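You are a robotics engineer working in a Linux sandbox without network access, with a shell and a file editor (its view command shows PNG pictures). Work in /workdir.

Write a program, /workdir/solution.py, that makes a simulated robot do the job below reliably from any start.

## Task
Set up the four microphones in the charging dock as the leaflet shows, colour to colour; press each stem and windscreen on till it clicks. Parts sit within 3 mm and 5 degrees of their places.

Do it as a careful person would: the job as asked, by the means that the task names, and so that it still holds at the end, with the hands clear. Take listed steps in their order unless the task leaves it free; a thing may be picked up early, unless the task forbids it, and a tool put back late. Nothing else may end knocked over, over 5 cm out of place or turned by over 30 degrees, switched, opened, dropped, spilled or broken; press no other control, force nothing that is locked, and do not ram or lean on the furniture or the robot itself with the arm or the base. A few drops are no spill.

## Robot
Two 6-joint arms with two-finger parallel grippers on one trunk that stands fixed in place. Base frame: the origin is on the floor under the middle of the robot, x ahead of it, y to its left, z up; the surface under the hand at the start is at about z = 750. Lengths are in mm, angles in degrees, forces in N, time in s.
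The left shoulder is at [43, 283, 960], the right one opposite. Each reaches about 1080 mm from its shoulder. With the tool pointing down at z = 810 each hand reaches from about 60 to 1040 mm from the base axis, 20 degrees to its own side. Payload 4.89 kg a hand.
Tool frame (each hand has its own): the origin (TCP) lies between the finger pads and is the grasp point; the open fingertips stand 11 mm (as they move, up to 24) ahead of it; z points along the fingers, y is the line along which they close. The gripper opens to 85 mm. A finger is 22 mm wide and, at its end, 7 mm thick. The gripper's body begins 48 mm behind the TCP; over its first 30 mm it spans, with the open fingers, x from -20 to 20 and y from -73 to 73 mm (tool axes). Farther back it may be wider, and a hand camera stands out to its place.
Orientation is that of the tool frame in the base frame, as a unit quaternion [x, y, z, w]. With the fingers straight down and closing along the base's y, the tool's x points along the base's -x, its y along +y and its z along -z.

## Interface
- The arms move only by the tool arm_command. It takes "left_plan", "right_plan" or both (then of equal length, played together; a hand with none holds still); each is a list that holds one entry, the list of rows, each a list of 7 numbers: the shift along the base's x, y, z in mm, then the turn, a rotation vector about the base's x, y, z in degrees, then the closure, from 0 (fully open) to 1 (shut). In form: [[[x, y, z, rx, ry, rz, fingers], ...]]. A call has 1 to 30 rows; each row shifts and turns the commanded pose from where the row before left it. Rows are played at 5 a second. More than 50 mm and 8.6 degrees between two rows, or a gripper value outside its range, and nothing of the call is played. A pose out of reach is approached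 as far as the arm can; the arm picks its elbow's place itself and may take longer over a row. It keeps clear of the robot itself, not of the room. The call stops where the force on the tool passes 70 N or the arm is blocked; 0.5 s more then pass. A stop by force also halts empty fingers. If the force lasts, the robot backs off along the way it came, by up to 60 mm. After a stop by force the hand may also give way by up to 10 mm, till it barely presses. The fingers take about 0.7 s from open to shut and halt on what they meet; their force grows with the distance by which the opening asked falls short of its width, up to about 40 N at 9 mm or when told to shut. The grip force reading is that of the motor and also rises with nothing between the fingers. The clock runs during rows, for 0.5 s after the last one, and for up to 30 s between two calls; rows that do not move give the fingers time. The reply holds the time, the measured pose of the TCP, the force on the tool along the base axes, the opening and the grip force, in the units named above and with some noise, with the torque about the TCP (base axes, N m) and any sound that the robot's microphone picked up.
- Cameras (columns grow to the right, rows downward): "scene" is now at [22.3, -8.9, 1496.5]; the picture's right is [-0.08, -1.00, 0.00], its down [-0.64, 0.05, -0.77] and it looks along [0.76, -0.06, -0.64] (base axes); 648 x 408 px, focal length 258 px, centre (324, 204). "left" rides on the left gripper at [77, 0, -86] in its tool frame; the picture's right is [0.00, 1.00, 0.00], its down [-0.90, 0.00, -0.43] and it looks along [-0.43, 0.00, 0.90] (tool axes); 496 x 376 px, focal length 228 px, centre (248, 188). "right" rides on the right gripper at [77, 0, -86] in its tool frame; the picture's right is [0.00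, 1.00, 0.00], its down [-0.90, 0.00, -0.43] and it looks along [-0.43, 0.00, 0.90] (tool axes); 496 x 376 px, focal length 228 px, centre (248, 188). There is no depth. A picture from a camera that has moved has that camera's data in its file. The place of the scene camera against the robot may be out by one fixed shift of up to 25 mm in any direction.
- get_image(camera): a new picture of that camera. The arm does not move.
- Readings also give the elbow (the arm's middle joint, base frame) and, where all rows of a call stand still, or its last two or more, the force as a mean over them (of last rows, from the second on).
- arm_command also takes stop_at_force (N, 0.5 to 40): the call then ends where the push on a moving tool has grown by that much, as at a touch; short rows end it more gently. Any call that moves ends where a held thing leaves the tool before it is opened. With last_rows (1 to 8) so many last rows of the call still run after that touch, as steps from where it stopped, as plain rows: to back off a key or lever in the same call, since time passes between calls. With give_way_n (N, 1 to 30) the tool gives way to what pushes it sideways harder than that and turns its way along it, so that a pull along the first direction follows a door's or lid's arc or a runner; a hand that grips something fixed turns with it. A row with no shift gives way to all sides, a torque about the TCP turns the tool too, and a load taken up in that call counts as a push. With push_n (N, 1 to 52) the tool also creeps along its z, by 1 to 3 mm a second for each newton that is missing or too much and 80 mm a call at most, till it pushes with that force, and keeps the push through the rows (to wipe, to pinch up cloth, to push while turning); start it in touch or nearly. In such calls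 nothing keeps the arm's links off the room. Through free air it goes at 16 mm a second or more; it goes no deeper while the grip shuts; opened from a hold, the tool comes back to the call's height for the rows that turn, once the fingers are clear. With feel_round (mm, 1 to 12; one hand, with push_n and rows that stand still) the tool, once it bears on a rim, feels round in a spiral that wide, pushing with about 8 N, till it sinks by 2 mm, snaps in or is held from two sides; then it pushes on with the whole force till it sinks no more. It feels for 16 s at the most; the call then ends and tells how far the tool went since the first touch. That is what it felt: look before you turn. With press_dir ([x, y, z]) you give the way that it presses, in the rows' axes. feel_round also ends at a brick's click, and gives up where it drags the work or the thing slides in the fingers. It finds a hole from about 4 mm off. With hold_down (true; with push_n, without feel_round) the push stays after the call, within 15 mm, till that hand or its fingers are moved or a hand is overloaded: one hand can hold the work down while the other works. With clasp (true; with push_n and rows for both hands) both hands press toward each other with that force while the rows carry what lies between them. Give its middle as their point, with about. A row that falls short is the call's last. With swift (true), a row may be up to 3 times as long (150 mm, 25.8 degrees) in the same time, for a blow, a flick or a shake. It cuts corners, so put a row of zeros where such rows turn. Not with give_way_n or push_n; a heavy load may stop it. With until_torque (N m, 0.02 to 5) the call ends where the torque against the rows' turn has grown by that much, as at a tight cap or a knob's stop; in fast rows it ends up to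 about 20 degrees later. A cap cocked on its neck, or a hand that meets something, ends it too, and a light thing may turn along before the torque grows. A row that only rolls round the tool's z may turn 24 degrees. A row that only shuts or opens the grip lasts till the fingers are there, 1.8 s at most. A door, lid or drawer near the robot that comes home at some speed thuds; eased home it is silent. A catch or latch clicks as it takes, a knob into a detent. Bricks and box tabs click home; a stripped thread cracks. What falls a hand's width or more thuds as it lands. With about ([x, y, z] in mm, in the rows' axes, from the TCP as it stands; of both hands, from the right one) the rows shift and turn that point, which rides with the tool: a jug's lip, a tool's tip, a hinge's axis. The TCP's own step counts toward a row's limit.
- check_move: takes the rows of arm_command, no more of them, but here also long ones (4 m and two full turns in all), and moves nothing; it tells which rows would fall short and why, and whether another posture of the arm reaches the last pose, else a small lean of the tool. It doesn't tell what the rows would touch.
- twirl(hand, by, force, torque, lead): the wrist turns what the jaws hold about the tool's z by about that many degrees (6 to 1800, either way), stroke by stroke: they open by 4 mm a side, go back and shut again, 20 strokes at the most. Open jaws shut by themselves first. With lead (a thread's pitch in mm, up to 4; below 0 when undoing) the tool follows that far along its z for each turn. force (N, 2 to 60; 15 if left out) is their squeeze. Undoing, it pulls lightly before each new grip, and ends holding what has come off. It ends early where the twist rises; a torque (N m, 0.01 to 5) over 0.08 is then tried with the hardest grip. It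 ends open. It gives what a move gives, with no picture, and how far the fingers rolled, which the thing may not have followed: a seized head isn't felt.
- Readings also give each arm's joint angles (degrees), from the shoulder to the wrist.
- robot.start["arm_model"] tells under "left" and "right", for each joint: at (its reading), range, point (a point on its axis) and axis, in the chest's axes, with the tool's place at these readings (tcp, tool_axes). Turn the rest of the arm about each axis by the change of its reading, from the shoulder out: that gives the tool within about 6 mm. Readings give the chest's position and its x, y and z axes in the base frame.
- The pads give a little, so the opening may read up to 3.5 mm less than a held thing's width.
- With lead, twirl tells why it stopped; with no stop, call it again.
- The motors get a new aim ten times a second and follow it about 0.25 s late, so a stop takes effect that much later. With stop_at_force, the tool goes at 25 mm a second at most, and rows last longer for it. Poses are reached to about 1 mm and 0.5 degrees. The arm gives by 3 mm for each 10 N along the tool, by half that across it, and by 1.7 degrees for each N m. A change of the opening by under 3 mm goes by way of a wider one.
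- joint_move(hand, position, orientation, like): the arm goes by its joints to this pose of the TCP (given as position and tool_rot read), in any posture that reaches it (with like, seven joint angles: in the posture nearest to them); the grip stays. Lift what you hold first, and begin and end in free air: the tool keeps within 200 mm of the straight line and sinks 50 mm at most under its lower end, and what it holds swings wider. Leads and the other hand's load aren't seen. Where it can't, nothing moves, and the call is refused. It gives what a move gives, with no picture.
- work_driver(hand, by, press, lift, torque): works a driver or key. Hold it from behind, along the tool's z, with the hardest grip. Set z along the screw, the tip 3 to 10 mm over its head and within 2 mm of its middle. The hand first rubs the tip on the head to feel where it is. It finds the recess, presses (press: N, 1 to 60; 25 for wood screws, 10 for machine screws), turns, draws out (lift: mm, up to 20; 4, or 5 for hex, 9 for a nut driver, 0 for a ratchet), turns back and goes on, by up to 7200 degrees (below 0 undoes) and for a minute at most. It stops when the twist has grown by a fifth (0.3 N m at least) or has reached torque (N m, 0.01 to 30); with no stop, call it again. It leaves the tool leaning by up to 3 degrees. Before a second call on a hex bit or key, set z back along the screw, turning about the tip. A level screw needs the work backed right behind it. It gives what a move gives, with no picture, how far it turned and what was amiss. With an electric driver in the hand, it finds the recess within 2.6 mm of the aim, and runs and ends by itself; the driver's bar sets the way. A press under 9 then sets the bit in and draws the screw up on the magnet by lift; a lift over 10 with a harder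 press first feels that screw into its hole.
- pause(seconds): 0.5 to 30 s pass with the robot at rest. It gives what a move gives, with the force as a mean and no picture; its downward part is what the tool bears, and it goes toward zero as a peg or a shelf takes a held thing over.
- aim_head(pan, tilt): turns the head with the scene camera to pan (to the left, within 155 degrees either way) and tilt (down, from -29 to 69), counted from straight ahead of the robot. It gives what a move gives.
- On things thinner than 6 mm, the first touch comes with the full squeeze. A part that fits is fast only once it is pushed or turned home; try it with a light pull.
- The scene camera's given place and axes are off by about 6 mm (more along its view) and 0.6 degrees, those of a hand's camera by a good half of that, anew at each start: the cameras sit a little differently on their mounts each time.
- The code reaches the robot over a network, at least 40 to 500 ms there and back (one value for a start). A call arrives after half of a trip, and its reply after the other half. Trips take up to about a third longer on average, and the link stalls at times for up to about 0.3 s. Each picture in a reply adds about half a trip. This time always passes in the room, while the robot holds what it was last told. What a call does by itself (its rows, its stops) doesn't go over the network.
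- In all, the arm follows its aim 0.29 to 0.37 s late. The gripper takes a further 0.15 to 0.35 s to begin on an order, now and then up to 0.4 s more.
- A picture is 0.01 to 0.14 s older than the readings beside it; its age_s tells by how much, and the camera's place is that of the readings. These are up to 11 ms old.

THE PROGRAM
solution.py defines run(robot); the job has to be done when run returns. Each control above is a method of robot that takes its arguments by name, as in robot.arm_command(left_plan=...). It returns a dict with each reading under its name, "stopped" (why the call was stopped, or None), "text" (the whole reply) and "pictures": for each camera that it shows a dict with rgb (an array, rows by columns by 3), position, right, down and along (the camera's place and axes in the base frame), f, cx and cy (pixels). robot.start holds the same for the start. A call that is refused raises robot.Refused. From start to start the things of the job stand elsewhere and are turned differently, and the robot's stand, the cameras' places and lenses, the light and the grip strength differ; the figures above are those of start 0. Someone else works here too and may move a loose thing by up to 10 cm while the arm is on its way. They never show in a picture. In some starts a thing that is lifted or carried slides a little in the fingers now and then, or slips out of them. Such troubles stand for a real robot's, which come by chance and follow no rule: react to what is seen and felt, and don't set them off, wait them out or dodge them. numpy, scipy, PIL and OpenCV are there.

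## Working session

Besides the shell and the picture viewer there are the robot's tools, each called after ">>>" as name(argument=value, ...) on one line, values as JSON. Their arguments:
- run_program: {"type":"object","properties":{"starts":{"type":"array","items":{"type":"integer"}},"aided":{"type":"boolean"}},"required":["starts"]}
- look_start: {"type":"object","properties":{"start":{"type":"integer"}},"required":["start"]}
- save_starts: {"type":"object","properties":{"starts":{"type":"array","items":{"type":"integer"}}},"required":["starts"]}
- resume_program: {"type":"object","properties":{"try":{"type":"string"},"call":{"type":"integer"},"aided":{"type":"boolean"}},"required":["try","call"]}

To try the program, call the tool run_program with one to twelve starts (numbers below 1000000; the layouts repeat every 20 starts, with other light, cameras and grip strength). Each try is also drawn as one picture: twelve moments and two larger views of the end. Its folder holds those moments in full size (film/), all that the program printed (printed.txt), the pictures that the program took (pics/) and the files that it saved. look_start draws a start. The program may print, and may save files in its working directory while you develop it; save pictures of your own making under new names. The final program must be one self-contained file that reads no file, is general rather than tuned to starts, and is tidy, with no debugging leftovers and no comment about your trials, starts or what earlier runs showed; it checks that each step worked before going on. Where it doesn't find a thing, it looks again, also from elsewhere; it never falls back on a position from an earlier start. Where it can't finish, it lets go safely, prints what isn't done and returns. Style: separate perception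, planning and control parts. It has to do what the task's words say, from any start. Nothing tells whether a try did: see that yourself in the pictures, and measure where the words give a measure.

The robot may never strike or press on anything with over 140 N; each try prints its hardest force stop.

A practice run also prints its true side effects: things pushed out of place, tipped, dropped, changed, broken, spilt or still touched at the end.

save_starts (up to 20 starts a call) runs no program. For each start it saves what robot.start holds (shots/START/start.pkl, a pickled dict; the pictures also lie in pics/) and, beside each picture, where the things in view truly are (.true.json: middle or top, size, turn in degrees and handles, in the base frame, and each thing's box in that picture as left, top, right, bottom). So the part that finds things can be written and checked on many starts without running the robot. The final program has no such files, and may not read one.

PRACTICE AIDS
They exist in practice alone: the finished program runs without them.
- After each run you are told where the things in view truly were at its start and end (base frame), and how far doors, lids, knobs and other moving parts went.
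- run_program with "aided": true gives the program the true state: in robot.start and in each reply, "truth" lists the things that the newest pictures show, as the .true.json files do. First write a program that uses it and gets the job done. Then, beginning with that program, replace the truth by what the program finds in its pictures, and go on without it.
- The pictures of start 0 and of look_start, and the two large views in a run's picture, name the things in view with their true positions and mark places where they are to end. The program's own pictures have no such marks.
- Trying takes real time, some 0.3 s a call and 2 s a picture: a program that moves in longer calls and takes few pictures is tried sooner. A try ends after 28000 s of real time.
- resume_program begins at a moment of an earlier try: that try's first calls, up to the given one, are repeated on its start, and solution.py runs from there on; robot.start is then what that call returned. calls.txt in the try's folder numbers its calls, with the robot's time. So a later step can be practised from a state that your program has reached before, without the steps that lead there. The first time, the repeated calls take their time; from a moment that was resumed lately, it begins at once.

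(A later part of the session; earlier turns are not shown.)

```bash
cd /workdir && cat src/3_planning.py src/4_control.py
```

```text
# ============================================================== planning
#
# The arm and what it holds are covered with balls, the room with rounded
# boxes.  A pose will do if the arm reaches it and the balls stay clear.

UPPER_ARM, FOREARM, WRIST_LINK, WRIST_TO_TCP = 425.0, 392.0, 100.0, 242.0
WRIST_OFFSET, UPPER_ARM_OFFSET, FOREARM_OFFSET = 134.0, 138.0, 7.0
REACH_RESERVE = 10.0
ROLL_LIMIT = 168.0
ROW_SHIFT, ROW_TURN = 40.0, 7.5
WIDE_GAP = 40.0         # wider gaps are not told apart
SAG = 18.0              # room that is kept under a load, which may slide in the fingers


class Arm:
    """The kinematics of one arm, elbow up."""

    def __init__(self, hand, start):
        self.side = 1.0 if hand == "left" else -1.0
        self.foot = np.add(start["arm_model"][hand]["point"][0], start["chest position"])

    def solve(self, tools):
        """For each tool pose: the reach left over, and balls (middles, radii) on the links."""
        forward = tools[:, :3, 2]
        wrist = tools[:, :3, 3] - WRIST_TO_TCP * forward
        flat = wrist[:, :2] - self.foot[:2]
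        span = np.maximum(np.linalg.norm(flat, axis=1), WRIST_OFFSET + 1)
        heading = np.arctan2(flat[:, 1], flat[:, 0]) + self.side * np.arcsin(WRIST_OFFSET / span)
        ahead = np.column_stack([np.cos(heading), np.sin(heading), np.zeros(len(tools))])
        leftward = np.cross(UP, ahead)
        inward = -self.side * leftward
        link = np.cross(forward, leftward)
        bent = (np.linalg.norm(link, axis=1) > 0.4) & (forward[:, 2] < -0.2)
        link = unit(link)
        knuckle = wrist - WRIST_LINK * link
        out, up = ((knuckle - self.foot) * ahead).sum(1), knuckle[:, 2] - self.foot[2]
        chord = np.hypot(out, up)
        cosine = (chord ** 2 + UPPER_ARM ** 2 - FOREARM ** 2) / (2 * chord * UPPER_ARM)
        rise = np.arctan2(up, out) + np.arccos(cosine.clip(-1, 1))
        elbow = self.foot + UPPER_ARM * (np.cos(rise)[:, None] * ahead + np.sin(rise)[:, None] * UP)
        roll = np.degrees(np.arccos((-(tools[:, :3, 0] * link).sum(1)).clip(-1, 1)))
        spare = np.where(bent & (roll < ROLL_LIMIT) & (out > 250), UPPER_ARM + FOREARM - chord, -np.inf)
        forearm_end = knuckle + (FOREARM_OFFSET - WRIST_OFFSET) * inward
        links = [(self.foot + UPPER_ARM_OFFSET * inward, elbow + UPPER_ARM_OFFSET * inward, 50, 12),
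                 (elbow + UPPER_ARM_OFFSET * inward, elbow, 62, 4),
                 (elbow + FOREARM_OFFSET * inward, forearm_end, 44, 12),
                 (forearm_end - 20 * inward, knuckle, 46, 5),
                 (knuckle - 20 * link, wrist, 46, 4),
                 (wrist - 20 * forward, wrist + 140 * forward, 42, 9)]
        middles = np.concatenate([np.linspace(a, b, count, axis=1) for a, b, _, count in links], axis=1)
        return spare, middles, np.concatenate([np.full(count, radius) for _, _, radius, count in links])

    def coordinates(self, tool):
        """Position, yaw, pitch and roll of a tool pose; the yaw is cut where the wrist's range ends."""
        angles = Rotation.from_matrix((tool @ FINGERS_DOWN)[:3, :3]).as_euler("ZYX", degrees=True)
        flat = tool[:2, 3] - self.foot[:2]
        heading = np.degrees(np.arctan2(flat[1], flat[0])) + 9 * self.side
        angles[0] = (angles[0] - heading + 180) % 360 + heading - 180
        return np.concatenate([tool[:3, 3], angles])


def tools_at(coordinates):
    turns = Rotation.from_euler("ZYX", coordinates[:, 3:], degrees=True).as_matrix()
    return poses_of(coordinates[:, :3], turns) @ FINGERS_DOWN


def gripper_balls(opening):
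    """Rows of x, y, z, radius in the tool frame."""
    half, tip = opening / 2, fingertip(opening)
    balls = [(82, 0, -97, 23), (52, 0, -100, 14), (0, 0, -70, 24)]
    for side in (-1, 1):
        balls += [(x, side * (half + y), tip - 1, 1) for x in (-10, 10) for y in (1, 6)]
        balls += [(x, side * (half + 3.5), tip - back, 3.5) for x in (-7.5, 0, 7.5) for back in (3.5, 10)]
        balls += [(x, side * (half + 5.5), tip - 19, 6) for x in (-5, 5)]
        balls += [(x, side * (half + 7.5), tip - 30, 8) for x in (-4, 4)]
        balls += [(0, side * (half + 13), tip - 46, 15), (0, side * (28 + 0.7 * half), -52, 18),
                  (0, side * 26, -70, 24), (0, side * (46 + 0.25 * half), -72, 19)]
    return np.array(balls, float)


def balls_along(points, radius):
    return np.column_stack([points, np.full(len(points), radius)])


PART_BALLS = {
    "base": balls_along(box(np.linspace(-36, 36, 5), (-17, 0, 17), (8, 26)), 9),
    "battery": balls_along(box([0], (-12, 0, 12), (6, 20, 34)), 7.5),
    "stem": balls_along(box([0], [0], np.linspace(7, 170, 14)), 8),
    "windscreen": balls_along(box([0], [0], (13, 27)), 14.5)}

# Middle, half sizes and rounding of a box round each part.
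PART_BOXES = {"base": ((0, 0, 17), (44, 25, 17), 0), "battery": ((0, 0, 20), (7, 18, 20), 0),
              "stem": ((0, 0, 88.5), (0, 0, 81), 7.5), "windscreen": ((0, 0, 20), (1, 1, 7), 13)}


def obstacle(pose, middle, half, rounding=0.0):
    return pose @ pose_of(middle), np.array(half, float), rounding


def obstacle_of(part):
    return obstacle(part.pose, *PART_BOXES[part.kind])


def box_gaps(boxes, middles, radii):
    """For each ball the gap to the nearest of the boxes, up to WIDE_GAP."""
    gaps = np.full(len(middles), WIDE_GAP)
    lowest = middles[:, 2] - radii - WIDE_GAP
    for pose, half, rounding in boxes:
        near = np.flatnonzero(lowest < pose[2, 3] + np.abs(pose[2, :3]) @ half + rounding)
        over = np.abs((middles[near] - pose[:3, 3]) @ pose[:3, :3]) - half
        outside = np.sqrt((over.clip(0) ** 2).sum(1)) + over.max(1, initial=-np.inf).clip(None, 0)
        gaps[near] = np.minimum(gaps[near], outside - rounding - radii[near])
    return gaps


class Checker:
    """Tells how clear of the obstacles one arm is, with a given opening and load."""

    def __init__(self, arm, obstacles, opening, load=None):
        self.arm, self.obstacles = arm, obstacles
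        self.balls = gripper_balls(opening)
        self.sags = np.zeros(len(self.balls))
        if load is not None:
            kind, in_hand = load
            carried = balls_along(apply(in_hand, PART_BALLS[kind][:, :3]), PART_BALLS[kind][0, 3])
            self.balls = np.vstack([self.balls, carried, carried])
            self.sags = np.concatenate([self.sags, np.repeat([0, SAG], len(carried))])

    def gaps(self, tools):
        """The least gap at each tool pose; -inf where it is out of reach."""
        tools = np.asarray(tools)
        spare, links, radii = self.arm.solve(tools)
        reached = spare >= REACH_RESERVE
        result = np.full(len(tools), -np.inf)
        if reached.any():
            on_tool = apply_all(tools[reached], self.balls[:, :3]) - np.outer(self.sags, UP)
            middles = np.concatenate([links[reached], on_tool], axis=1)
            radii = np.tile(np.concatenate([radii, self.balls[:, 3]]), len(middles))
            gaps = box_gaps(self.obstacles, middles.reshape(-1, 3), radii)
            result[reached] = gaps.reshape(len(middles), -1).min(1)
        return result


def travel(a, b):
    """The length of a move between two sets of coordinates, with turns counted in."""
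    return max(np.linalg.norm(b[:3] - a[:3]), ROW_SHIFT / ROW_TURN * np.linalg.norm(b[3:] - a[3:]))


def detours(start, goal, start_axis, goal_axis):
    """Ways between two sets of coordinates, each as the list of its corners."""
    def moved(corner, shift):
        return corner + np.concatenate([shift, np.zeros(3)])

    ways = [[start, goal]]
    for level in max(start[2], goal[2]) + np.array([0, 30, 70, 120, 180]):
        rise, over, fall = (moved(corner, (level - corner[2]) * UP)
                            for corner in (start, (start + goal) / 2, goal))
        ways.append([start, rise, fall, goal])
        for shift in itertools.product((-260, -170, -100, -50, 0, 60), (-130, -60, 0, 60, 130), [0]):
            ways += [[start, rise, moved(over, shift), fall, goal], [start, moved(over, shift), goal]]
        for back in (50, 100, 180):
            leave, enter = moved(rise, (-back, 0, 0)), moved(fall, (-back, 0, 0))
            ways += [[start, rise, leave, enter, fall, goal], [start, leave, enter, goal],
                     [start, rise, enter, goal], [start, leave, fall, goal]]
    for out, back in itertools.product((0, 60, 130), (0, 60, 130)):
        leave, enter = moved(start, -out * start_axis), moved(goal, -back * goal_axis)
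        ways.append([start, leave, enter, goal])
        for shift in itertools.product((-220, -110, 0), [0], (50, 120)):
            ways.append([start, leave, moved((leave + enter) / 2, shift), enter, goal])
    return [[start] + [b for a, b in zip(way, way[1:]) if travel(a, b) > 0.01] for way in ways]


def route(checker, start, goal):
    """The tool poses, one for each row, of a short, low and roomy way; None if there is no clear one."""
    at_start, at_goal = checker.gaps([start, goal])
    if at_goal < 0:
        return None
    ends = [checker.arm.coordinates(pose) for pose in (start, goal)]
    if travel(*ends) < 1:
        return [goal]
    legs = {}

    def leg(a, b):
        key = (*a.round(1), *b.round(1))
        if key not in legs:
            points = np.linspace(a, b, int(travel(a, b) / 8) + 2)
            gaps = checker.gaps(tools_at(points))
            needed = np.full(len(points), 3.0)
            for end, gap in zip(ends, (at_start, at_goal)):
                needed = np.minimum(needed, gap - 1 + 0.05 * np.linalg.norm(points - end, axis=1))
            if not np.isfinite(at_start):           # the start itself may lie at the end of the reach
                needed = np.where(np.linalg.norm(points - ends[0], axis=1) < 30, -np.inf, 3.0)
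            toll = (14 / gaps.clip(3)) ** 3 + (points[:, 2] - max(start[2, 3], goal[2, 3])).clip(0) / 100
            cost = travel(a, b) * (1 + toll.mean()) + 25 if (gaps >= needed).all() else np.inf
            legs[key] = cost, points, gaps
        return legs[key]

    def length(corners):
        return sum(travel(a, b) + 25 for a, b in zip(corners, corners[1:]))

    best, least = None, np.inf
    for way in sorted(detours(*ends, start[:3, 2], goal[:3, 2]), key=length):
        cost = length(way)
        for a, b in zip(way, way[1:]):
            if cost < least:
                cost += leg(a, b)[0] - length([a, b])
        if cost < least:
            best, least = way, cost
    return best and schedule([leg(a, b)[1:] for a, b in zip(best, best[1:])])


def schedule(legs):
    """Rows along the legs (points, gaps): slow at corners and where there is little room."""
    points = np.vstack([legs[0][0][:1]] + [leg_points[1:] for leg_points, _ in legs])
    speeds = [8.0]
    for _, gaps in legs:
        speeds += [*np.clip(1.5 * gaps[1:-1], 6, ROW_SHIFT), 8.0]
    tools = tools_at(points)
    turns = Rotation.from_matrix(tools[1:, :3, :3] @ tools[:-1, :3, :3].transpose(0, 2, 1)).magnitude()
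    steps = np.maximum(np.linalg.norm(np.diff(points[:, :3], axis=0), axis=1),
                       ROW_SHIFT / ROW_TURN * np.degrees(turns))
    along = np.concatenate([[0], np.cumsum(steps)])
    speeds = np.sqrt((np.square(speeds) + 30 * np.abs(along[:, None] - along)).min(1))
    times = np.concatenate([[0], np.cumsum(2 * steps / (speeds[1:] + speeds[:-1]))])
    ticks = np.linspace(0, times[-1], int(times[-1]) + 2)[1:]
    return list(tools_at(np.column_stack([np.interp(ticks, times, column) for column in points.T])))


CARRIERS = {"battery": "base", "stem": "base", "windscreen": "stem"}
# The trays, as ranges of x, y and z about the row of bases or of stems that stands on each.
TRAY_BOXES = {"base": [((-150, 150), (-54, 54), (0, 20))],
              "stem": [((-145, 145), (-15, 109), (0, 20)),          # the plate,
                       ((-145, 145), (-17, 17), (20, 36)),          # the rail for the stems,
                       ((-145, 145), (65, 109), (20, 28)),          # the block for the batteries,
                       *[((x - 5, x + 5), (36, 46), (20, 34)) for x in TRAY_PLACES]]}   # the pegs


class Scene:
    """What is known of the table: the dock, the parts, and what stands round them."""

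    def __init__(self):
        self.dock, self.colours = None, ()
        self.leaflet = None     # the middle of its lower edge; z runs up its face
        self.parts, self.trays = [], []
        self.surveyed = False
        self.failed_grips = []  # tool poses of the grips that came to nothing

    @property
    def table(self):
        return TABLE_Z if self.dock is None else self.dock.pose[2, 3] - DOCK_HEIGHT

    @property
    def solids(self):
        """The things that may hide a part."""
        return self.parts + self.trays

    def part(self, kind, colour):
        return next((part for part in self.parts if (part.kind, part.colour) == (kind, colour)), None)

    def done(self, kind, colour):
        part = self.part(kind, colour)
        return part is not None and part.done

    def loose(self, kind, colour):
        """The parts that would do for a seat, the nearest to the robot first; batteries have no colour."""
        parts = [part for part in self.parts if part.kind == kind and part.colour in (colour, None) and not part.done]
        return sorted(parts, key=lambda part: part.pose[0, 3])

    def missing(self):
        """Kind and colour of the parts whose place is not known."""
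        wanted = [(kind, colour) for kind in ("base", "stem", "windscreen") for colour in COLOURS
                  if self.part(kind, colour) is None]
        return wanted + [("battery", None)] * (len(COLOURS) - sum(part.kind == "battery" for part in self.parts))

    def due(self, kind, colour):
        """Whether a seat is there and still empty."""
        return not self.done(kind, colour) and (kind == "base" or self.done(CARRIERS[kind], colour))

    def carrier(self, kind, colour):
        """The thing that a part goes in or on."""
        return self.dock if kind == "base" else self.part(CARRIERS[kind], colour)

    def seat(self, kind, colour):
        """The pose in which a part belongs, on what is already there."""
        offset = {"base": (0, bay_offset(self.colours.index(colour)), -BAY_DEPTH),
                  "battery": (SLOT_X, 0, BASE_HEIGHT - SLOT_DEPTH),
                  "stem": (SOCKET_X, 0, BASE_HEIGHT - PLUG_LENGTH), "windscreen": (0, 0, COLLAR_TOP)}[kind]
        return self.carrier(kind, colour).pose @ pose_of(offset)

    def off_seat(self, part, colour):
        """How far a part is from its seat: sideways, upward and in angle."""
        seat = self.seat(part.kind, colour)
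        shift = part.middle - part.at(seat).middle
        turned = tilt_of(inverse(seat) @ part.pose) if part.kind in ROUND else min(
            angle_between(seat @ pose_of(yaw=spin), part.pose) for spin in HANDLING[part.kind].spins)
        return np.linalg.norm(shift[:2]), shift[2], turned

    def seated(self, part, colour):
        sideways, upward, turned = self.off_seat(part, colour)
< truncated lines 302-356 >
...of(self.table * UP)
        boxes = [obstacle(ground, (260, 0, 0), (50, 1000, 185), 15)]         # the backs of chairs
        if not self.surveyed:
            boxes.append(obstacle(ground, (900, 0, 0), (330, 1000, 205)))
        return boxes + self.furnishings(without)


def row_of(spots):
    """Middle and yaw of the row of four places on which most of the spots lie, or None."""
    best, most = None, 1.5
    for a, b in itertools.combinations(sorted(spots, key=tuple), 2):
        along = unit(b - a)
        for place in TRAY_PLACES:
            middle = a - place * along
            row = middle + np.outer(TRAY_PLACES, along)
            misses = np.linalg.norm(row[:, None] - np.array(spots), axis=2).min(1)
            merit = (1 - (misses / 8) ** 2).clip(0).sum()
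            if merit > most:
                best, most = (middle, np.degrees(np.arctan2(along[1], along[0]))), merit
    return best


@dataclass(frozen=True)
class Hold:
    """One way to pinch a part."""
    height: float       # on the part's axis, where the pads bear
    beyond: tuple       # how far the fingertips may reach past that, the best first
    width: float
    opening: float      # of the fingers on their way to the part and back
    turns: tuple = ((0, 0),)    # yaw and roll that bring the part's y onto the line of the grip
    cost: float = 0.0


@dataclass(frozen=True)
class Handling:
    """How one kind of part is held and put in."""
    holds: tuple        # for putting it in
    lifts: tuple        # for taking it out of an awkward place
    rests: tuple        # pitch and roll at which it may be put down, the handiest first
    spins: tuple        # turns about its axis that leave it the same
    depth: float        # how far it goes into its seat
    clicks: bool = False


ANY_SPIN = tuple(range(-180, 180, 15))
BOTH_WAYS, FLATWISE, ENDWISE = ((0, 0), (180, 0)), ((90, 0),), ((0, 90), (0, -90))
HANDLING = {
    "base": Handling(
        holds=(Hold(25, (9, 5), 50, 62, BOTH_WAYS),),
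        lifts=(Hold(22, (9, 4, -2), 50, 58, BOTH_WAYS),),
        rests=((0, 0),), spins=(0,), depth=BAY_DEPTH),
    "battery": Handling(
        holds=(Hold(34, (5.5, 2, -2.5), 36, 45), Hold(34, (5.5, 2), 14, 25, FLATWISE, 0.8),
               Hold(27, (0, -2.5), 36, 45, cost=1.0)),
        lifts=(Hold(20, (4, -1, -10), 36, 44), Hold(20, (0, -10), 14, 22, FLATWISE),
               Hold(20, (4, -1, -10), 40, 48, ENDWISE, 0.5)),
        rests=((0, 0), (90, 0), (0, 90), (180, 0)), spins=(0, 180), depth=SLOT_DEPTH),
    "stem": Handling(
        holds=(Hold(165, (10, 4, -3), 11.2, 30), Hold(112, (8, 2, -3), 7.4, 28, cost=1.0),
               Hold(75, (8, 2, -3), 7.4, 28, cost=1.5)),
        lifts=(Hold(112, (5, 2), 7.4, 22), Hold(75, (5, 2), 7.4, 22),
               Hold(30, (4,), 15.4, 26, cost=1.0), Hold(165, (4,), 11.2, 22, cost=1.0)),
        rests=((90, 0),), spins=ANY_SPIN, depth=PLUG_LENGTH, clicks=True),
    "windscreen": Handling(
        holds=(Hold(19, (11, 7, 4), 28, 40),),
        lifts=(Hold(18, (8, 3), 28, 35), Hold(8, (2,), 28, 35, cost=0.7), Hold(27, (2,), 28, 35, cost=0.7),
               Hold(20, (7, 2), 40, 47, ENDWISE, 1.0)),
        rests=((0, 0), (90, 0), (180, 0)), spins=ANY_SPIN, depth=STEM_LENGTH - COLLAR_TOP, clicks=True)}
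APPROACH = 42.0         # over the grip, while the part is looked at
LIFT = 52.0             # how far a part is raised before it is carried
HOVER = 26.0            # over the rim of the seat, while the last picture is taken


@dataclass
class Grip:
    hold: Hold
    pose: np.ndarray    # of the tool, in the frame of the part
    cost: float
    short: float = 0.0  # how far over its seat the part is let go, to slide home


def grips_for(holds, leans):
    """Each hold at each of its depths and turns, and at each lean."""
    for hold, lean in itertools.product(holds, leans):
        for (rank, beyond), (yaw, roll) in itertools.product(enumerate(hold.beyond), hold.turns):
            line = pose_of((0, 0, hold.height), yaw, roll=roll)
            pose = line @ tool_pose((0, 0, 0), 0, lean) @ pose_of((0, 0, beyond - fingertip(hold.width)))
            yield lean, Grip(hold, pose, hold.cost + 0.7 * rank)


def seating_grips(kind):
    """The grips with which a kind of part can be put in, the most natural first."""
    grips = []
    for lean, grip in grips_for(HANDLING[kind].holds, range(-60, 76, 5)):
        if kind == "battery":
            tips = apply(grip.pose, box((-11, 11), [0], [fingertip(grip.hold.width)]))
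            grip.short = max(0.0, SLOT_DEPTH + 2 - tips[:, 2].min())
        grip.cost += 0.08 * abs(lean) + 0.02 * max(0, -lean) + 0.15 * grip.short
        grips.append(grip)
    return sorted(grips, key=lambda grip: grip.cost)


@dataclass
class Transfer:
    """How one hand takes a part to a goal."""
    hand: str
    grip: Grip
    pick: np.ndarray    # the tool's pose in the frame of the part
    spin: np.ndarray    # the part's pose in the frame of the goal
    merit: float


BEST_EASE = 4.5


def ease(checker, tools, height):
    """How well the arm gets down to each tool pose from this height; -inf if not at all."""
    gaps = checker.gaps(tools)
    merits = np.full(len(tools), -np.inf)
    free = np.flatnonzero(gaps >= 0.5)
    if len(free):
        column = np.concatenate([raised(tools[free], z) for z in np.linspace(0, height, 6)[1:]])
        above = checker.gaps(column).reshape(-1, len(free))
        least = np.minimum(gaps[free], above.min(0))
        spare = checker.arm.solve(column)[0].reshape(-1, len(free)).min(0)
        turned = np.abs([checker.arm.coordinates(tool)[3] for tool in tools[free]])
        merit = (0.8 * least.clip(0, 2.5) + 0.1 * least.clip(0, 5) + 0.05 * above[-1].clip(0, 20)
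                 + 0.04 * spare.clip(0, 25) - 0.004 * turned - 2 * (1 + tools[free, 2, 2]))
        merits[free] = np.where(least >= 0.5, merit, -np.inf)
    return merits


def spins_of(part):
    return np.array([pose_of(yaw=spin) for spin in HANDLING[part.kind].spins])


def picks_of(scene, arms, part, grips):
    """Hand, grip, tool pose in the frame of the part and merit of each grip that can be taken."""
    others = scene.obstacles(without=[part])
    for grip, (hand, arm) in itertools.product(grips, arms.items()):
        poses = spins_of(part) @ grip.pose
        tools = part.pose @ poses
        merits = ease(Checker(arm, others + [obstacle_of(part)], grip.hold.opening), tools, LIFT)
        if np.isfinite(merits.max()):
            merits[Checker(arm, others, grip.hold.width).gaps(tools) < 0.5] = -np.inf
            for failed in scene.failed_grips:
                merits -= [3 * (distance(tool, failed) < 12 and angle_between(tool, failed) < 12) for tool in tools]
        if np.isfinite(merits.max()):
            yield hand, grip, poses[merits.argmax()], merits.max()


def plan_transfer(scene, arms, part, picks, goal, depth=0.0):
    """The best way to bring a part down at the goal after one of the picks (the cheapest first), or None."""
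    others = scene.obstacles(without=[part])
    best = None
    for hand, grip, pick, pick_merit in picks:
        if best is not None and 2 * BEST_EASE - grip.cost <= best.merit:
            break
        short = min(grip.short, depth)
        tools = raised(goal @ spins_of(part) @ pick, short)
        merits = ease(Checker(arms[hand], others + [obstacle_of(part.at(raised(goal, short)))], grip.hold.opening),
                      tools, max(APPROACH, depth + HOVER - short))
        merit = pick_merit + merits.max() - grip.cost
        if np.isfinite(merit) and (best is None or merit > best.merit + 0.02):
            loaded = Checker(arms[hand], others, grip.hold.width, (part.kind, inverse(pick)))
            over = raised(tools[merits.argmax()], depth + HOVER - short if depth else LIFT)
            if route(loaded, raised(part.pose @ pick, LIFT), over):
                best = Transfer(hand, grip, pick, spins_of(part)[merits.argmax()], merit)
    return best


def plan_install(scene, arms, part, seat):
    picks = picks_of(scene, arms, part, seating_grips(part.kind))
    return plan_transfer(scene, arms, part, picks, seat, HANDLING[part.kind].depth)


def resting_places(scene, part, pitch, roll):
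    """Poses at one attitude on the open table in front of the dock, at the nearest two places."""
    boxes, balls = scene.furnishings(without=[part])[1:], PART_BALLS[part.kind]
    spots = box(scene.dock.pose[0, 3] - np.array([200, 270]), (0, 90, -90, 180, -180), [0])
    places = []
    for spot, yaw in itertools.product(spots, (0, 90, -90, 180)):
        pose = pose_of(spot, yaw, pitch, roll) @ pose_of(-HEIGHTS[part.kind] / 2 * UP)
        pose = raised(pose, scene.table - lowest_point(part.at(pose)))
        if box_gaps(boxes, apply(pose, balls[:, :3]), balls[:, 3] + 20).min() >= WIDE_GAP:
            places.append(pose)
    return places[:8]


def plan_relay(scene, arms, part, seat):
    """A place on the table from which a part can better go to its seat, and the way there; or None."""
    how = HANDLING[part.kind]
    grips = sorted((grip for _, grip in grips_for(how.lifts, range(-180, 180, 15))), key=lambda grip: grip.cost)
    picks = list(picks_of(scene, arms, part, grips))
    for pitch, roll in how.rests:
        for goal in resting_places(scene, part, pitch, roll):
            transfer = plan_transfer(scene, arms, part, picks, goal)
            if transfer is not None:
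                pose, part.pose = part.pose, goal
                onward = pitch == 180 or plan_install(scene, arms, part, seat)
                part.pose = pose
                if onward:
                    return goal @ transfer.spin, transfer
    return None


def plan_release(scene, arm, part, in_hand, opening):
    """A place on the table where the part in hand can be put down as it is held, or None."""
    checker = Checker(arm, scene.obstacles(without=[part]), opening)
    for pitch, roll in HANDLING[part.kind].rests:
        for place in resting_places(scene, part, pitch, roll):
            poses = place @ spins_of(part)
            merits = ease(checker, poses @ inverse(in_hand), LIFT)
            if np.isfinite(merits.max()):
                return poses[merits.argmax()]
    return None


def viewpoint(checker, camera, target, yaw, lean, ranges):
    """A tool pose that shows the target just above the fingers, or None."""
    sight = unit(np.array([0.0, -0.15, 1.0]))
    tools = []
    for extra, reach in itertools.product((0, 10, 20, 30), ranges):
        tool = tool_pose((0, 0, 0), yaw, lean + extra)
        tools.append(shifted(tool, target - apply(tool @ camera.mount, reach * sight)))
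    return next((tool for tool, gap in zip(tools, checker.gaps(tools)) if gap > 15), None)


# =============================================================== control

ROWS_PER_CALL = 30
FULL_OPENING = 85.0
STILL = np.zeros(6)
TOUCH = 8.0             # the force that ends a move close to things


class Trouble(Exception):
    """A step did not work."""


def rows_through(tools):
    return [[*(b - a)[:3, 3], *Rotation.from_matrix(b[:3, :3] @ a[:3, :3].T).as_rotvec(degrees=True)]
            for a, b in zip(tools, tools[1:])]


class Hand:
    """One arm with its gripper and camera."""

    def __init__(self, robot, name):
        self.robot, self.name = robot, name
        self.arm = Arm(name, robot.start)
        self.aim = FULL_OPENING     # the opening that the next rows ask for
        self.load = None            # the part between the fingers
        self.in_hand = None         # its pose in the tool frame
        self.clicked = False
        self.read(robot.start)
        self.camera = Camera(robot.start["pictures"][name], self.pose)

    def read(self, reply):
        self.pose = pose_of(reply[f"{self.name}_position"])
        self.pose[:3, :3] = Rotation.from_quat(reply[f"{self.name}_tool_rot"]).as_matrix()
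        self.opening = reply[f"{self.name}_grip_width"]
        self.stopped = reply.get("stopped")
        self.clicked |= "snap" in str(reply.get("heard"))
        if self.load is not None:
            self.load.pose = self.pose @ self.in_hand
            if self.opening < 3 or "left the tool" in (self.stopped or ""):
                self.load = None
                raise Trouble("it slipped out of the fingers")

    def play(self, rows, **options):
        """Play rows of shift and turn; False if they were cut short."""
        rows = [[*map(float, row), 1 - self.aim / FULL_OPENING] for row in rows]
        for first in range(0, len(rows), ROWS_PER_CALL):
            plan = {f"{self.name}_plan": [rows[first:first + ROWS_PER_CALL]]}
            try:
                self.read(self.robot.arm_command(**plan, **options))
            except self.robot.Refused as refusal:
                raise Trouble(f"a move was refused: {refusal}") from refusal
            if self.stopped:
                return False
        return True

    def follow(self, tools, rest=2):
        """Go through the tool poses, one in each row, and make sure of the last."""
        if not self.play(rows_through([self.pose, *tools]) + [STILL] * rest) or distance(self.pose, tools[-1]) > 8:
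            raise Trouble(f"the {self.name} hand was held up ({self.stopped or 'it fell short'})")

    def glide(self, goal, force, step=5, rest=1):
        """A slow move in a straight line that ends at a touch; False if it did."""
        count = int(max(distance(self.pose, goal) / step, angle_between(self.pose, goal) / 2)) + 1
        tools = tools_at(np.linspace(*map(self.arm.coordinates, (self.pose, goal)), count + 1))
        return self.play(rows_through(tools) + [STILL] * rest, stop_at_force=force)

    def lower(self, depth, force, step=3):
        self.glide(raised(self.pose, -depth), force, step, rest=2)

    def rise(self, height):
        """Go straight up, the first part slowly."""
        heights = np.cumsum([7, 7, 7] + [15] * int(height / 15)).clip(0, max(height, 1))
        self.follow([raised(self.pose, z) for z in np.unique(heights)], rest=1)

    def settle_at(self, goal, point=(0, 0, 0)):
        """Glide to a pose, exactly for one point of the tool frame; the joints stick, so it takes tries."""
        free = self.glide(goal, TOUCH)
        for _ in range(3):
            error = apply(goal, point) - apply(self.pose, point)
            if not free or (np.linalg.norm(error[:2]) < 0.5 and abs(error[2]) < 1.5):
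                break
            free = self.glide(shifted(self.pose, 0.8 * error), TOUCH)
        return free

    def move_fingers(self, opening):
        if opening != self.aim:
            self.aim = opening
            self.play([STILL] * 3)

    def release(self, opening):
        self.load = None
        self.move_fingers(opening)

    def look(self):
        picture = self.robot.get_image(camera=self.name)["pictures"][self.name]
        view = View(picture, self.camera, self.opening)
        self.pose = view.tool
        return view
```

```bash
cd /workdir && cat src/5_job.py; cat dev/debug.py dev/drop.py dev/t_plan.py dev/scene.py
```

```text
# =================================================================== job

# Yaw (toward the hand's own side) and lean of the tool for the looks at one place.
CALIBRATION_LOOKS = ((0, 0), (-80, 20), (60, -10), (0, 35), (-30, -15))
SWEEP_LOOKS = ((-75, 10), (-25, 0), (10, 35), (70, 10))
RANGES = (320, 350, 380, 420, 470)
# Places at which to look for parts, in the frame of the dock: first the two trays.
SITES = ((0, 240), (0, -240), (40, 0), (-220, 0), (-200, 280), (-200, -280), (170, 370), (170, -370),
         (-30, 470), (-30, -470))
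PUSHES = (6, 13, 22)                    # the forces with which a part is pushed home, in turn
NUDGES = (0, 0, 2.5, -2.5, 5, -5)       # how far off its aim it is offered, in turn


class Job:
    def __init__(self, robot):
        self.hands = {name: Hand(robot, name) for name in HANDS}
        self.arms = {name: hand.arm for name, hand in self.hands.items()}
        self.scene = Scene()
        self.unswept = []       # the places not looked at since something last went astray
        self.pressed = set()    # kind and colour of the parts that have clicked
        self.origin = None      # where the part in hand was picked up

    # ---------------------------------------------------------- getting about

    def checker(self, hand, opening=None):
        if hand.load is None:
            return Checker(hand.arm, self.scene.obstacles(), opening or hand.opening)
        obstacles = self.scene.obstacles(without=[hand.load])
        return Checker(hand.arm, obstacles, hand.opening, (hand.load.kind, hand.in_hand))

    def go(self, hand, goal):
        way = route(self.checker(hand), hand.pose, goal)
        if way is None:
            raise Trouble(f"there is no clear way for the {hand.name} hand")
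        hand.follow(way)

    def carry(self, hand, pose):
        self.go(hand, pose @ inverse(hand.in_hand))

    def park(self, hand):
        goal = tool_pose((480, hand.arm.side * 480, self.scene.table + 340))
        if distance(hand.pose, goal) > 20:
            self.go(hand, goal)

    def use(self, name):
        """One hand works at a time; the other waits at its side."""
        for hand in self.hands.values():
            if hand.name != name:
                self.park(hand)
        return self.hands[name]

    # ---------------------------------------------------------------- looking

    def look_at(self, hand, target, looks):
        """Pictures of a place from those of the directions that the hand can get to."""
        views = []
        for yaw, lean in looks:
            tool = viewpoint(self.checker(hand, FULL_OPENING), hand.camera, target, yaw * hand.arm.side, lean, RANGES)
            way = None if tool is None else route(self.checker(hand), hand.pose, tool)
            if way is not None:
                hand.follow(way)
                hand.move_fingers(FULL_OPENING)
                views.append(hand.look())
        return views

    def locate_dock(self):
        scene = self.scene
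        for name, x, y in (("right", 750, -80), ("right", 700, -300), ("left", 750, 150), ("left", 600, 0)):
            for view in self.look_at(self.use(name), np.array([x, y, TABLE_Z]), [(0, 0)]):
                found = find_dock(view)
                if found:
                    scene.dock, scene.colours = found
                    scene.leaflet = find_leaflet([view], scene.dock)
                    return
        raise Trouble("the dock was not found")

    def calibrate(self, hand):
        """Find the true mount of a hand's camera, and with it the dock; return the pictures."""
        dock, views = self.scene.dock, []
        for aside in (40, 0):
            views += self.look_at(hand, apply(dock.pose, (-30, aside * hand.arm.side, 0)), CALIBRATION_LOOKS)
            if len(views) >= 4:
                result = fit(dock, views, (), (30, 30, 15, 0.05, 0.05, 10), (12, *WIDE), calibrate=True)
                if result.good():
                    dock.pose = result.pose
                    return views
        raise Trouble(f"the {hand.name} camera could not be calibrated on the dock")

    def sweep(self, target):
        """Look at a place from several sides and bring the scene up to date."""
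        scene = self.scene
        target = np.array([*target[:2], scene.table + 30])
        views = self.look_at(self.use("left" if target[1] > 0 else "right"), target, SWEEP_LOOKS)
        if len(views) >= 2:
            review(scene, views)
            discover(scene, views, target)
            for kind, colour in itertools.product(KINDS, COLOURS):
                if scene.due(kind, colour) and (not HANDLING[kind].clicks or (kind, colour) in self.pressed):
                    for part in scene.loose(kind, colour):
                        if scene.seated(part, colour):
                            scene.record(part, colour)

    def sites(self):
        return [apply(self.scene.dock.pose, (*site, 0)) for site in SITES]

    def survey(self):
        scene = self.scene
        self.locate_dock()
        views = self.calibrate(self.use("right")) + self.calibrate(self.use("left"))
        scene.leaflet = find_leaflet(views, scene.dock)
        self.unswept = self.sites()
        while self.unswept and scene.missing():
            self.sweep(self.unswept.pop(0))
        scene.place_trays()
        scene.surveyed = True

    # --------------------------------------------------------------- handling

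    def grip(self, hand, part, transfer):
        """Look at a part from close by, and shut the fingers on it."""
        hold = transfer.grip.hold
        hand.move_fingers(hold.opening)
        self.go(hand, raised(part.pose @ transfer.pick, APPROACH))
        result = find_again(part, hand.look(), self.scene.solids)
        if not result.good(0.55):
            raise Trouble("it is no longer where it was")
        part.pose = result.pose
        goal = part.pose @ transfer.pick
        if self.checker(hand).gaps([goal])[0] < -1.5:
            raise Trouble("it has shifted, and there is no room for the fingers")
        if hand.settle_at(raised(goal, 22)):
            hand.lower(hand.pose[2, 3] - goal[2, 3], TOUCH, step=5)
        if distance(hand.pose, goal) > 4:
            raise Trouble("the fingers did not get down to it")
        in_hand = inverse(hand.pose) @ part.pose
        hand.move_fingers(0)
        if abs(hand.opening - hold.width) > 4.5:
            hand.move_fingers(hold.opening)
            raise Trouble("the fingers did not shut on it as they should")
        hand.load, hand.in_hand, self.origin = part, in_hand, part.pose

    def hover(self, hand, pose):
        """Bring the part in hand to a pose, see how it sits in the fingers, and return that picture."""
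        part = hand.load
        for _ in range(3):
            self.carry(hand, pose)
            view = hand.look()
            expected = view.tool @ hand.in_hand
            result = find_held(part.at(expected), view, self.scene.solids)
            if result is None:
                raise Trouble("it cannot be made out between the fingers")
            part.pose, hand.in_hand = result.pose, inverse(view.tool) @ result.pose
            if distance(result.pose, expected) < 4 and angle_between(result.pose, expected) < 2.5:
                break
        return view

    def offer(self, hand, pose, nudge):
        """Hold the part at a pose, nudged along the line in which the camera judges worst."""
        tool = pose @ inverse(hand.in_hand)
        along = unit(np.cross(tool[:3, 1], UP))
        return hand.settle_at(shifted(tool, nudge * along), hand.in_hand[:3, 3])

    def line_up(self, hand, colour, spin, nudge):
        """Hold the part just over its seat, judged by a picture that shows them both."""
        scene, kind = self.scene, hand.load.kind
        depth, carrier = HANDLING[kind].depth, scene.carrier(kind, colour)
        view = self.hover(hand, raised(scene.seat(kind, colour) @ spin, depth + HOVER))
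        result = fit(carrier, [view], scene.parts, (2, 2, 0.2, 0.1, 0.1, 2 if carrier.kind == "base" else 0.1))
        if not result.good(0.45):
            raise Trouble(f"the {carrier} is no longer where it was")
        carrier.pose = result.pose
        return self.offer(hand, raised(scene.seat(kind, colour) @ spin, depth + 3), nudge)

    def push_home(self, hand, colour, short):
        """Lower the part into its seat, and press it till it clicks if it is made to; True if it is in."""
        part = hand.load
        how, level = HANDLING[part.kind], self.scene.seat(part.kind, colour)[2, 3]
        hand.clicked = False
        for force in PUSHES:
            hand.lower(part.pose[2, 3] - level - (short or -2 - 0.4 * force), force, step=3 if force < 10 else 2)
            gap = part.pose[2, 3] - level - short
            if hand.clicked or (gap < 3.5 and (not how.clicks or force == PUSHES[-1])):
                self.pressed.add((part.kind, colour))
                return True
            if force > PUSHES[0] and gap + short > how.depth - 5:
                break       # it bears on the rim
        return False

    def let_go(self, hand):
        hand.release(hand.opening + 11)
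        hand.rise(APPROACH)

    def set_down(self, hand, pose):
        """Stand the part in hand at a pose on the table or on its tray."""
        part = hand.load
        for nudge in NUDGES:
            self.hover(hand, raised(pose, LIFT))
            if self.offer(hand, raised(pose, 20), nudge):
                hand.lower(20 + 5, force=5)
            if part.pose[2, 3] - pose[2, 3] < 6:
                return self.let_go(hand)
            hand.rise(pose[2, 3] + LIFT - part.pose[2, 3])
        raise Trouble("it could not be put down where it should stand")

    def install(self, part, colour, transfer):
        scene, how = self.scene, HANDLING[part.kind]
        hand = self.use(transfer.hand)
        sideways, upward, turned = scene.off_seat(part, colour)
        stuck_in = how.clicks and sideways < 4 and upward < how.depth - 5 and turned < 8
        self.grip(hand, part, transfer)
        if not (stuck_in and self.push_home(hand, colour, 0)):
            hand.rise(LIFT)
            for nudge in NUDGES:
                if self.line_up(hand, colour, transfer.spin, nudge):
                    if self.push_home(hand, colour, transfer.grip.short):
                        break
                hand.rise(scene.seat(part.kind, colour)[2, 3] + how.depth + HOVER - part.pose[2, 3])
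            else:
                raise Trouble("it would not go in")
        self.let_go(hand)
        part.pose = scene.seat(part.kind, colour) @ transfer.spin
        result = fit(part, [hand.look()], scene.parts, STEADY)
        if not (result.good(0.55) and distance(result.pose, part.pose) < 5):
            raise Trouble("it does not seem to sit right")
        part.pose = result.pose
        scene.record(part, colour)

    def relay(self, part, goal, transfer):
        """Stand a part on the table, to take it anew from there."""
        hand = self.use(transfer.hand)
        self.grip(hand, part, transfer)
        hand.rise(LIFT)
        self.set_down(hand, goal)
        self.sweep(part.middle)

    def free(self, hand):
        """Put back what a hand holds, and get it clear of the things."""
        if hand.load is not None:
            try:
                self.set_down(hand, self.origin)
            except Trouble:
                if hand.load is not None:
                    hand.lower(hand.load.pose[2, 3] - self.scene.table + 20, force=5, step=5)
                    self.let_go(hand)
        elif self.checker(hand).gaps([hand.pose])[0] < 8:
            hand.rise(APPROACH)

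    def recover(self, part):
        """After a step with a part has failed, find out how things stand."""
        for hand in self.hands.values():
            self.free(hand)
        self.scene.parts.remove(part)
        self.unswept = sorted(self.sites(), key=lambda site: np.linalg.norm(site - part.middle))
        self.sweep(part.middle)
        self.sweep(self.scene.dock.pose[:3, 3])

    # ------------------------------------------------------------ the whole job

    def attempt(self, kind, colour):
        """Try once to fill a seat."""
        scene = self.scene
        while self.unswept and scene.due(kind, colour) and not scene.loose(kind, colour):
            self.sweep(self.unswept.pop(0))
        if not scene.due(kind, colour):
            return
        parts, seat = scene.loose(kind, colour), scene.seat(kind, colour)
        try:
            for part in parts:
                transfer = plan_install(scene, self.arms, part, seat)
                if transfer is not None:
                    return self.install(part, colour, transfer)
            for part in parts:
                relay = plan_relay(scene, self.arms, part, seat)
                if relay is not None:
                    return self.relay(part, *relay)
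            print(f"{colour} {kind}: " + ("no grip on it was found" if parts else "it was not found"))
        except Trouble as trouble:
            print(f"{colour} {kind}: {trouble}")
            self.recover(part)

    def assemble(self):
        """The leaflet's steps in their order; in each, the bays farthest from the stems come first."""
        for kind in KINDS:
            for colour in self.scene.colours[::-1] * 2:
                for _ in range(3):
                    try:
                        if self.scene.due(kind, colour):
                            self.attempt(kind, colour)
                    except Trouble as trouble:
                        print(f"{colour} {kind}: {trouble}")

    def finish(self):
        for hand in self.hands.values():
            try:
                self.free(hand)
                self.park(hand)
            except Trouble as trouble:
                print(trouble)
        undone = [f"{colour} {kind}" for kind in KINDS for colour in COLOURS if not self.scene.done(kind, colour)]
        print("Not done: " + ", ".join(undone) if undone else "All four microphones are set up.")


def run(robot):
    job = Job(robot)
    try:
        job.survey()
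        job.assemble()
        job.sweep(job.scene.dock.pose[:3, 3])
        job.assemble()
    except Trouble as trouble:
        print(trouble)
    finally:
        job.finish()


# ---- development wrapper ----
import pickle as _pk, time as _tm
_run, _fit, _View = run, fit, View
_N = {'pic': 0, 'fit': 0, 'truth': None, 'call': 0}
class _Spy:
    def __init__(s, r): s.r = r; s.start = r.start; s.Refused = r.Refused
    def __getattr__(s, name):
        f = getattr(s.r, name)
        def g(**kw):
            o = f(**kw); _N['call'] += 1
            if o.get('truth'): _N['truth'] = o['truth']
            if name == 'get_image':
                _N['pic'] += 1; o['pictures'][kw['camera']]['n'] = _N['call']
                return o
            h = 'left' if 'left_plan' in kw else 'right'
            h = kw.get('hand', h)
            rows = np.array(kw.get(h + '_plan', [[[0] * 7]])[0])
            extra = [l for l in o['text'].split('\n') if not l.startswith(('time', 'left_', 'right_', 'chest', 'head', 'left joints', 'right joints', 'stopped', 'heard'))]
            print(f"   [{_N['call']}] t{o.get('time')} {h[0]} {len(rows)}r d{rows[:, :3].sum(0).round(1)}", {k: v for k, v in kw.items() if 'plan' not in k} or '',
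                  'at', o.get(h + '_position'), 'F', o.get(h + '_force'), 'w', o.get(h + '_grip_width'), o.get(h + '_grasp_force'), ('STOP ' + o['stopped'].split('; the commanded')[0].replace('the force on the tool changed by as much as was asked', 'touch')) if o['stopped'] else '', extra or '',
                  ('HEARD', o['heard']) if o.get('heard') else '')
            return o
        return g
class View(_View):
    def __init__(s, picture, camera, opening):
        super().__init__(picture, camera, opening)
        s.n = picture.get('n', 0); s.raw = picture['rgb']
        _pk.dump(dict(picture=picture, stated=camera.stated, mount=camera.mount, opening=opening, truth=_N['truth']), open(f'v{s.n:03d}.pkl', 'wb'))
def _near(thing, pose):
    if not _N['truth'] or thing.kind == 'dock': return ''
    c = apply(pose, PART_BOXES[thing.kind][0])
    T = [t for t in _N['truth'] if thing.kind in t['name']]
    if not T: return ''
    t = min(T, key=lambda t: np.linalg.norm(c - t['centre']))
    return f"truth {t['centre']} yaw {t['yaw']} tilt {t['tilt']} err {(c - t['centre']).round(1)}"
def fit(thing, views, others=(), doubt=UPRIGHT, reaches=NARROW, frame=None, calibrate=False):
    kw = dict(doubt=doubt, reaches=reaches, frame=frame, calibrate=calibrate)
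    r = _fit(thing, views, others, **kw)
    if _N.get('quiet'): return r
    if (r.support > 0.45 or len(others)) and (len(views) < 2 or calibrate or (r.support < 0.7 and r.count > 150 and doubt is STEADY)):
        print(f"   fit {thing} v{[v.n for v in views]} s{r.support:.2f} n{r.count} at {r.pose[:3, 3].round(1)} yaw {yaw_of(r.pose):.1f} tilt {tilt_of(r.pose):.1f} moved {(r.pose - thing.pose)[:3, 3].round(1)}", _near(thing, r.pose), 'pred', _near(thing, thing.pose).split('err')[-1])
    if kw.get('calibrate'):
        d = inverse(views[0].camera.stated) @ views[0].camera.mount
        print('   mount', d[:3, 3].round(2), Rotation.from_matrix(d[:3, :3]).as_rotvec(degrees=True).round(2), 'in tool', views[0].camera.mount[:3, 3].round(2))
    if len(others) and len(views) < 2 or kw.get('calibrate'):
        _pk.dump(dict(kind=thing.kind, colour=thing.colour, start=thing.pose, pose=r.pose, views=[v.n for v in views], mount=views[0].camera.mount, kw=kw,
                  others=[(o.kind, o.colour, o.pose) for o in others if o.pieces is not thing.pieces and o.kind != 'tray']), open(f"f{views[-1].n:03d}_{thing.kind}_{thing.colour}{'_w' if reaches is WIDE else ''}.pkl", 'wb'))
    return r
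_search = search
def search(kind, colour, views, *a):
    _N['quiet'] = True; t = _tm.process_time()
    F = _search(kind, colour, views, *a); _N['quiet'] = False
    print(f"   search {kind} {colour} v{[v.n for v in views]} {_tm.process_time() - t:.1f}s:", [f"{p.pose[:3, 3].round(1)} y{yaw_of(p.pose):.0f} t{tilt_of(p.pose):.0f} {_near(p, p.pose)}" for p in F])
    return F
_held = find_held
def find_held(part, view, others):
    _N['quiet'] = True; r = _held(part, view, others); _N['quiet'] = False
    print(f"   fit held {part} v[{view.n}]", r and f"s{r.support:.2f} n{r.count} at {r.pose[:3, 3].round(1)} tilt {tilt_of(r.pose):.1f} moved {(r.pose - part.pose)[:3, 3].round(1)} {_near(part, r.pose)}", 'pred', _near(part, part.pose).split('err')[-1])
    _pk.dump(dict(kind=part.kind, colour=part.colour, start=part.pose, pose=r.pose if r else part.pose, views=[view.n], mount=view.camera.mount, kw=dict(frame=1),
                  others=[(o.kind, o.colour, o.pose) for o in others if o.pieces is not part.pieces and o.kind != 'tray']), open(f"f{view.n:03d}_{part.kind}_{part.colour}.pkl", 'wb'))
    return r
def _loud(name):
    f = getattr(Job, name)
    def g(s, *a):
        d = [f"{x.hand} h{x.grip.hold.height} w{x.grip.hold.width} lean {np.degrees(np.arcsin(-x.grip.pose[0, 2] if abs(x.grip.pose[0, 2]) > abs(x.grip.pose[1, 2]) else x.grip.pose[1, 2])):.0f} short {x.grip.short:.1f} m{x.merit:.1f}" if isinstance(x, Transfer) else x.name if isinstance(x, Hand) else (x[:3, 3] if x.ndim == 2 else x).round() if isinstance(x, np.ndarray) else str(x) for x in a]
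        print('==', name, *d)
        _pk.dump((s.scene.dock and s.scene.dock.pose, s.scene.colours, s.scene.leaflet, [(t.pose, [p.corners for p in t.pieces]) for t in s.scene.trays], [(p.kind, p.colour, p.pose, p.done) for p in s.scene.parts], {n: (h.camera.stated, h.camera.mount) for n, h in s.hands.items()}), open(f"s{_N['call']:03d}.pkl", 'wb'))
        return f(s, *a)
    setattr(Job, name, g)
for _n in ('install', 'relay', 'recover', 'sweep', 'set_down'): _loud(_n)
_plan = plan_transfer
def plan_transfer(*a):
    t = _tm.process_time(); r = _plan(*a)
    if r is None or _tm.process_time() - t > 5: print('   plan', a[2], r is not None, round(_tm.process_time() - t, 1), 's')
    return r
def run(robot):
    t = _tm.process_time()
    try:
        _run(_Spy(robot))
    finally:
        print('cpu', round(_tm.process_time() - t, 1)); print("-" * 2000)

# ---- practice only: let parts fall on their way ----
_follow, _install, _D = Hand.follow, Job.install, {'seen': set(), 'arm': False}
DROP_P = {'base': 0.4, 'battery': 0.5, 'stem': 0.5, 'windscreen': 0.5}
def _inst(s, part, colour, transfer):
    if 'rng' not in _D: _D['rng'] = np.random.default_rng(int(s.scene.dock.pose[0, 3] * 1e4) % 100000)
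    _D['arm'] = (part.kind, colour) not in _D['seen'] and _D['rng'].random() < DROP_P[part.kind]
    _D['seen'].add((part.kind, colour))
    return _install(s, part, colour, transfer)
Job.install = _inst
def _fol(s, tools, rest=2):
    if not (_D['arm'] and s.load is not None and rest == 2): return _follow(s, tools, rest)
    _D['arm'] = False
    rows = rows_through([s.pose, *tools]) + [STILL] * 4; k = int(_D['rng'].integers(0, min(len(rows) - 5, 25)))
    rows = [[*map(float, r), 1.0 if i < k else 1 - (s.opening + 12) / 85] for i, r in enumerate(rows[:k + 4])]
    load, s.load = s.load, None
    s.read(s.robot.arm_command(**{s.name + '_plan': [rows]})); load.pose = s.pose @ s.in_hand
    s.play([STILL] * 3)
    raise Trouble(f'DROPPED for practice in row {k} of {len(tools)}')
Hand.follow = _fol
import sys,pickle,json,time,glob; sys.path.insert(0,'dev')
from lib import *
def world(i):
    st=pickle.load(open(f'shots/{i}/start.pkl','rb')); th={}
    for f in glob.glob(f'shots/{i}/pics/*.true.json'):
        for t in json.load(open(f))['things']: th[(t['name'],tuple(t['centre']))]=t
    sc=Scene(); sc.colours=['red','blue','green','yellow']; sc.surveyed=True
    d={1:(806,-185),10:(756,-185),12:(806,-35),14:(806,-135),17:(806,115)}.get(i%20,(806,-85))
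    sc.dock=Thing('dock',None,pose_of([*d,772]),dock_pieces(sc.colours))
    for kind,cols in dict(base='blue yellow red green',battery='yellow green blue red',stem='green red yellow blue',windscreen='yellow green blue red').items():
        L=[th[k] for k in sorted(th) if kind in k[0]]
        for c,t in zip(cols.split(),L): sc.parts.append(Thing(kind,c,pose_of([*t['centre'][:2],t['foot_top_z'][0]],t['yaw']+90)))
    sc.place_trays(); sc.leaflet=sc.dock.pose@pose_of((172,0,-22))@pose_of(pitch=LEAFLET_LEAN)
    return st,sc
def describe(g,arms,p,seat,sc,depth):
    arm=arms[g.hand]; a=p.pose@g.pick; b=raised(seat@g.spin@g.pick,g.grip.short)
    ch=Checker(arm,sc.obstacles([p]),g.grip.hold.width,(p.kind,inverse(g.pick)))
    w=route(ch,raised(a,LIFT),raised(b,depth+HOVER-g.grip.short)); A=arm.coordinates(a); B=arm.coordinates(b)
    e=Checker(arm,sc.obstacles(),g.grip.hold.opening); w0=route(e,tool_pose((480,arm.side*480,1090)),raised(a,APPROACH))
    return f"{g.hand[0]}{-B[4]:.0f} h{g.grip.hold.height:.0f}w{g.grip.hold.width:.0f} {A[3]:.0f}>{B[3]:.0f} m{g.merit:.1f} r{len(w)}c{ch.gaps(w).min():.0f}"+(f" a{e.gaps(w0).min():.0f}" if w0 else ' NOAPPROACH')
if __name__=='__main__':
  for i in map(int,sys.argv[1:]):
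    st,sc=world(i); arms={h:Arm(h,st) for h in HANDS}; t=time.time(); print(i,len(sc.trays))
    for kind in KINDS:
        out=[]; how=HANDLING[kind]
        for c in sc.colours[::-1]:
            p=sc.part(kind,c); seat=sc.seat(kind,c); g=plan_transfer(sc,arms,p,seat,how.depth)
            if g: out.append(c[0]+':'+describe(g,arms,p,seat,sc,how.depth))
            else: out.append(c[0]+':'+('RELAY' if plan_relay(sc,arms,p,seat) else 'NONE'))
            p.pose=seat
        print('  ',kind[:4],' | '.join(out))
    print('   t',round(time.time()-t,1))
import sys,pickle; sys.path.insert(0,'dev')
from ov import *
def load_scene(run,n):
    dock,colours,leaflet,trays,parts,cams=pickle.load(open(f'{run}/s{n:03d}.pkl','rb'))
    sc=Scene(); sc.colours=colours; sc.dock=Thing('dock',None,dock,dock_pieces(colours)); sc.leaflet=leaflet; sc.trays=[Thing('tray',None,t[0],[Piece(c,None) for c in t[1]]) for t in trays if len(t)==2]; sc.surveyed=True
    sc.parts=[Thing(k,c,p,None,d) for k,c,p,d in parts]
    return sc
def arms_of(i=0):
    st=pickle.load(open(f'shots/{i}/start.pkl','rb')); return {h:Arm(h,st) for h in HANDS}
def draw_boxes(v,im,boxes,x0,y0,SC):
    d=ImageDraw.Draw(im)
    for pose,half,r in boxes:
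        c=box(*[(-h-r,h+r) for h in half]); 
        for a,b in itertools.combinations(c,2):
            if (a!=b).sum()==1:
                P=apply(pose,np.linspace(a,b,30)); P=P[v.local(P)[:,2]>20]
                if len(P)>1: d.line([tuple(p) for p in (v.project(P)-(x0,y0)+0.5)*SC],fill=(255,255,0))
```

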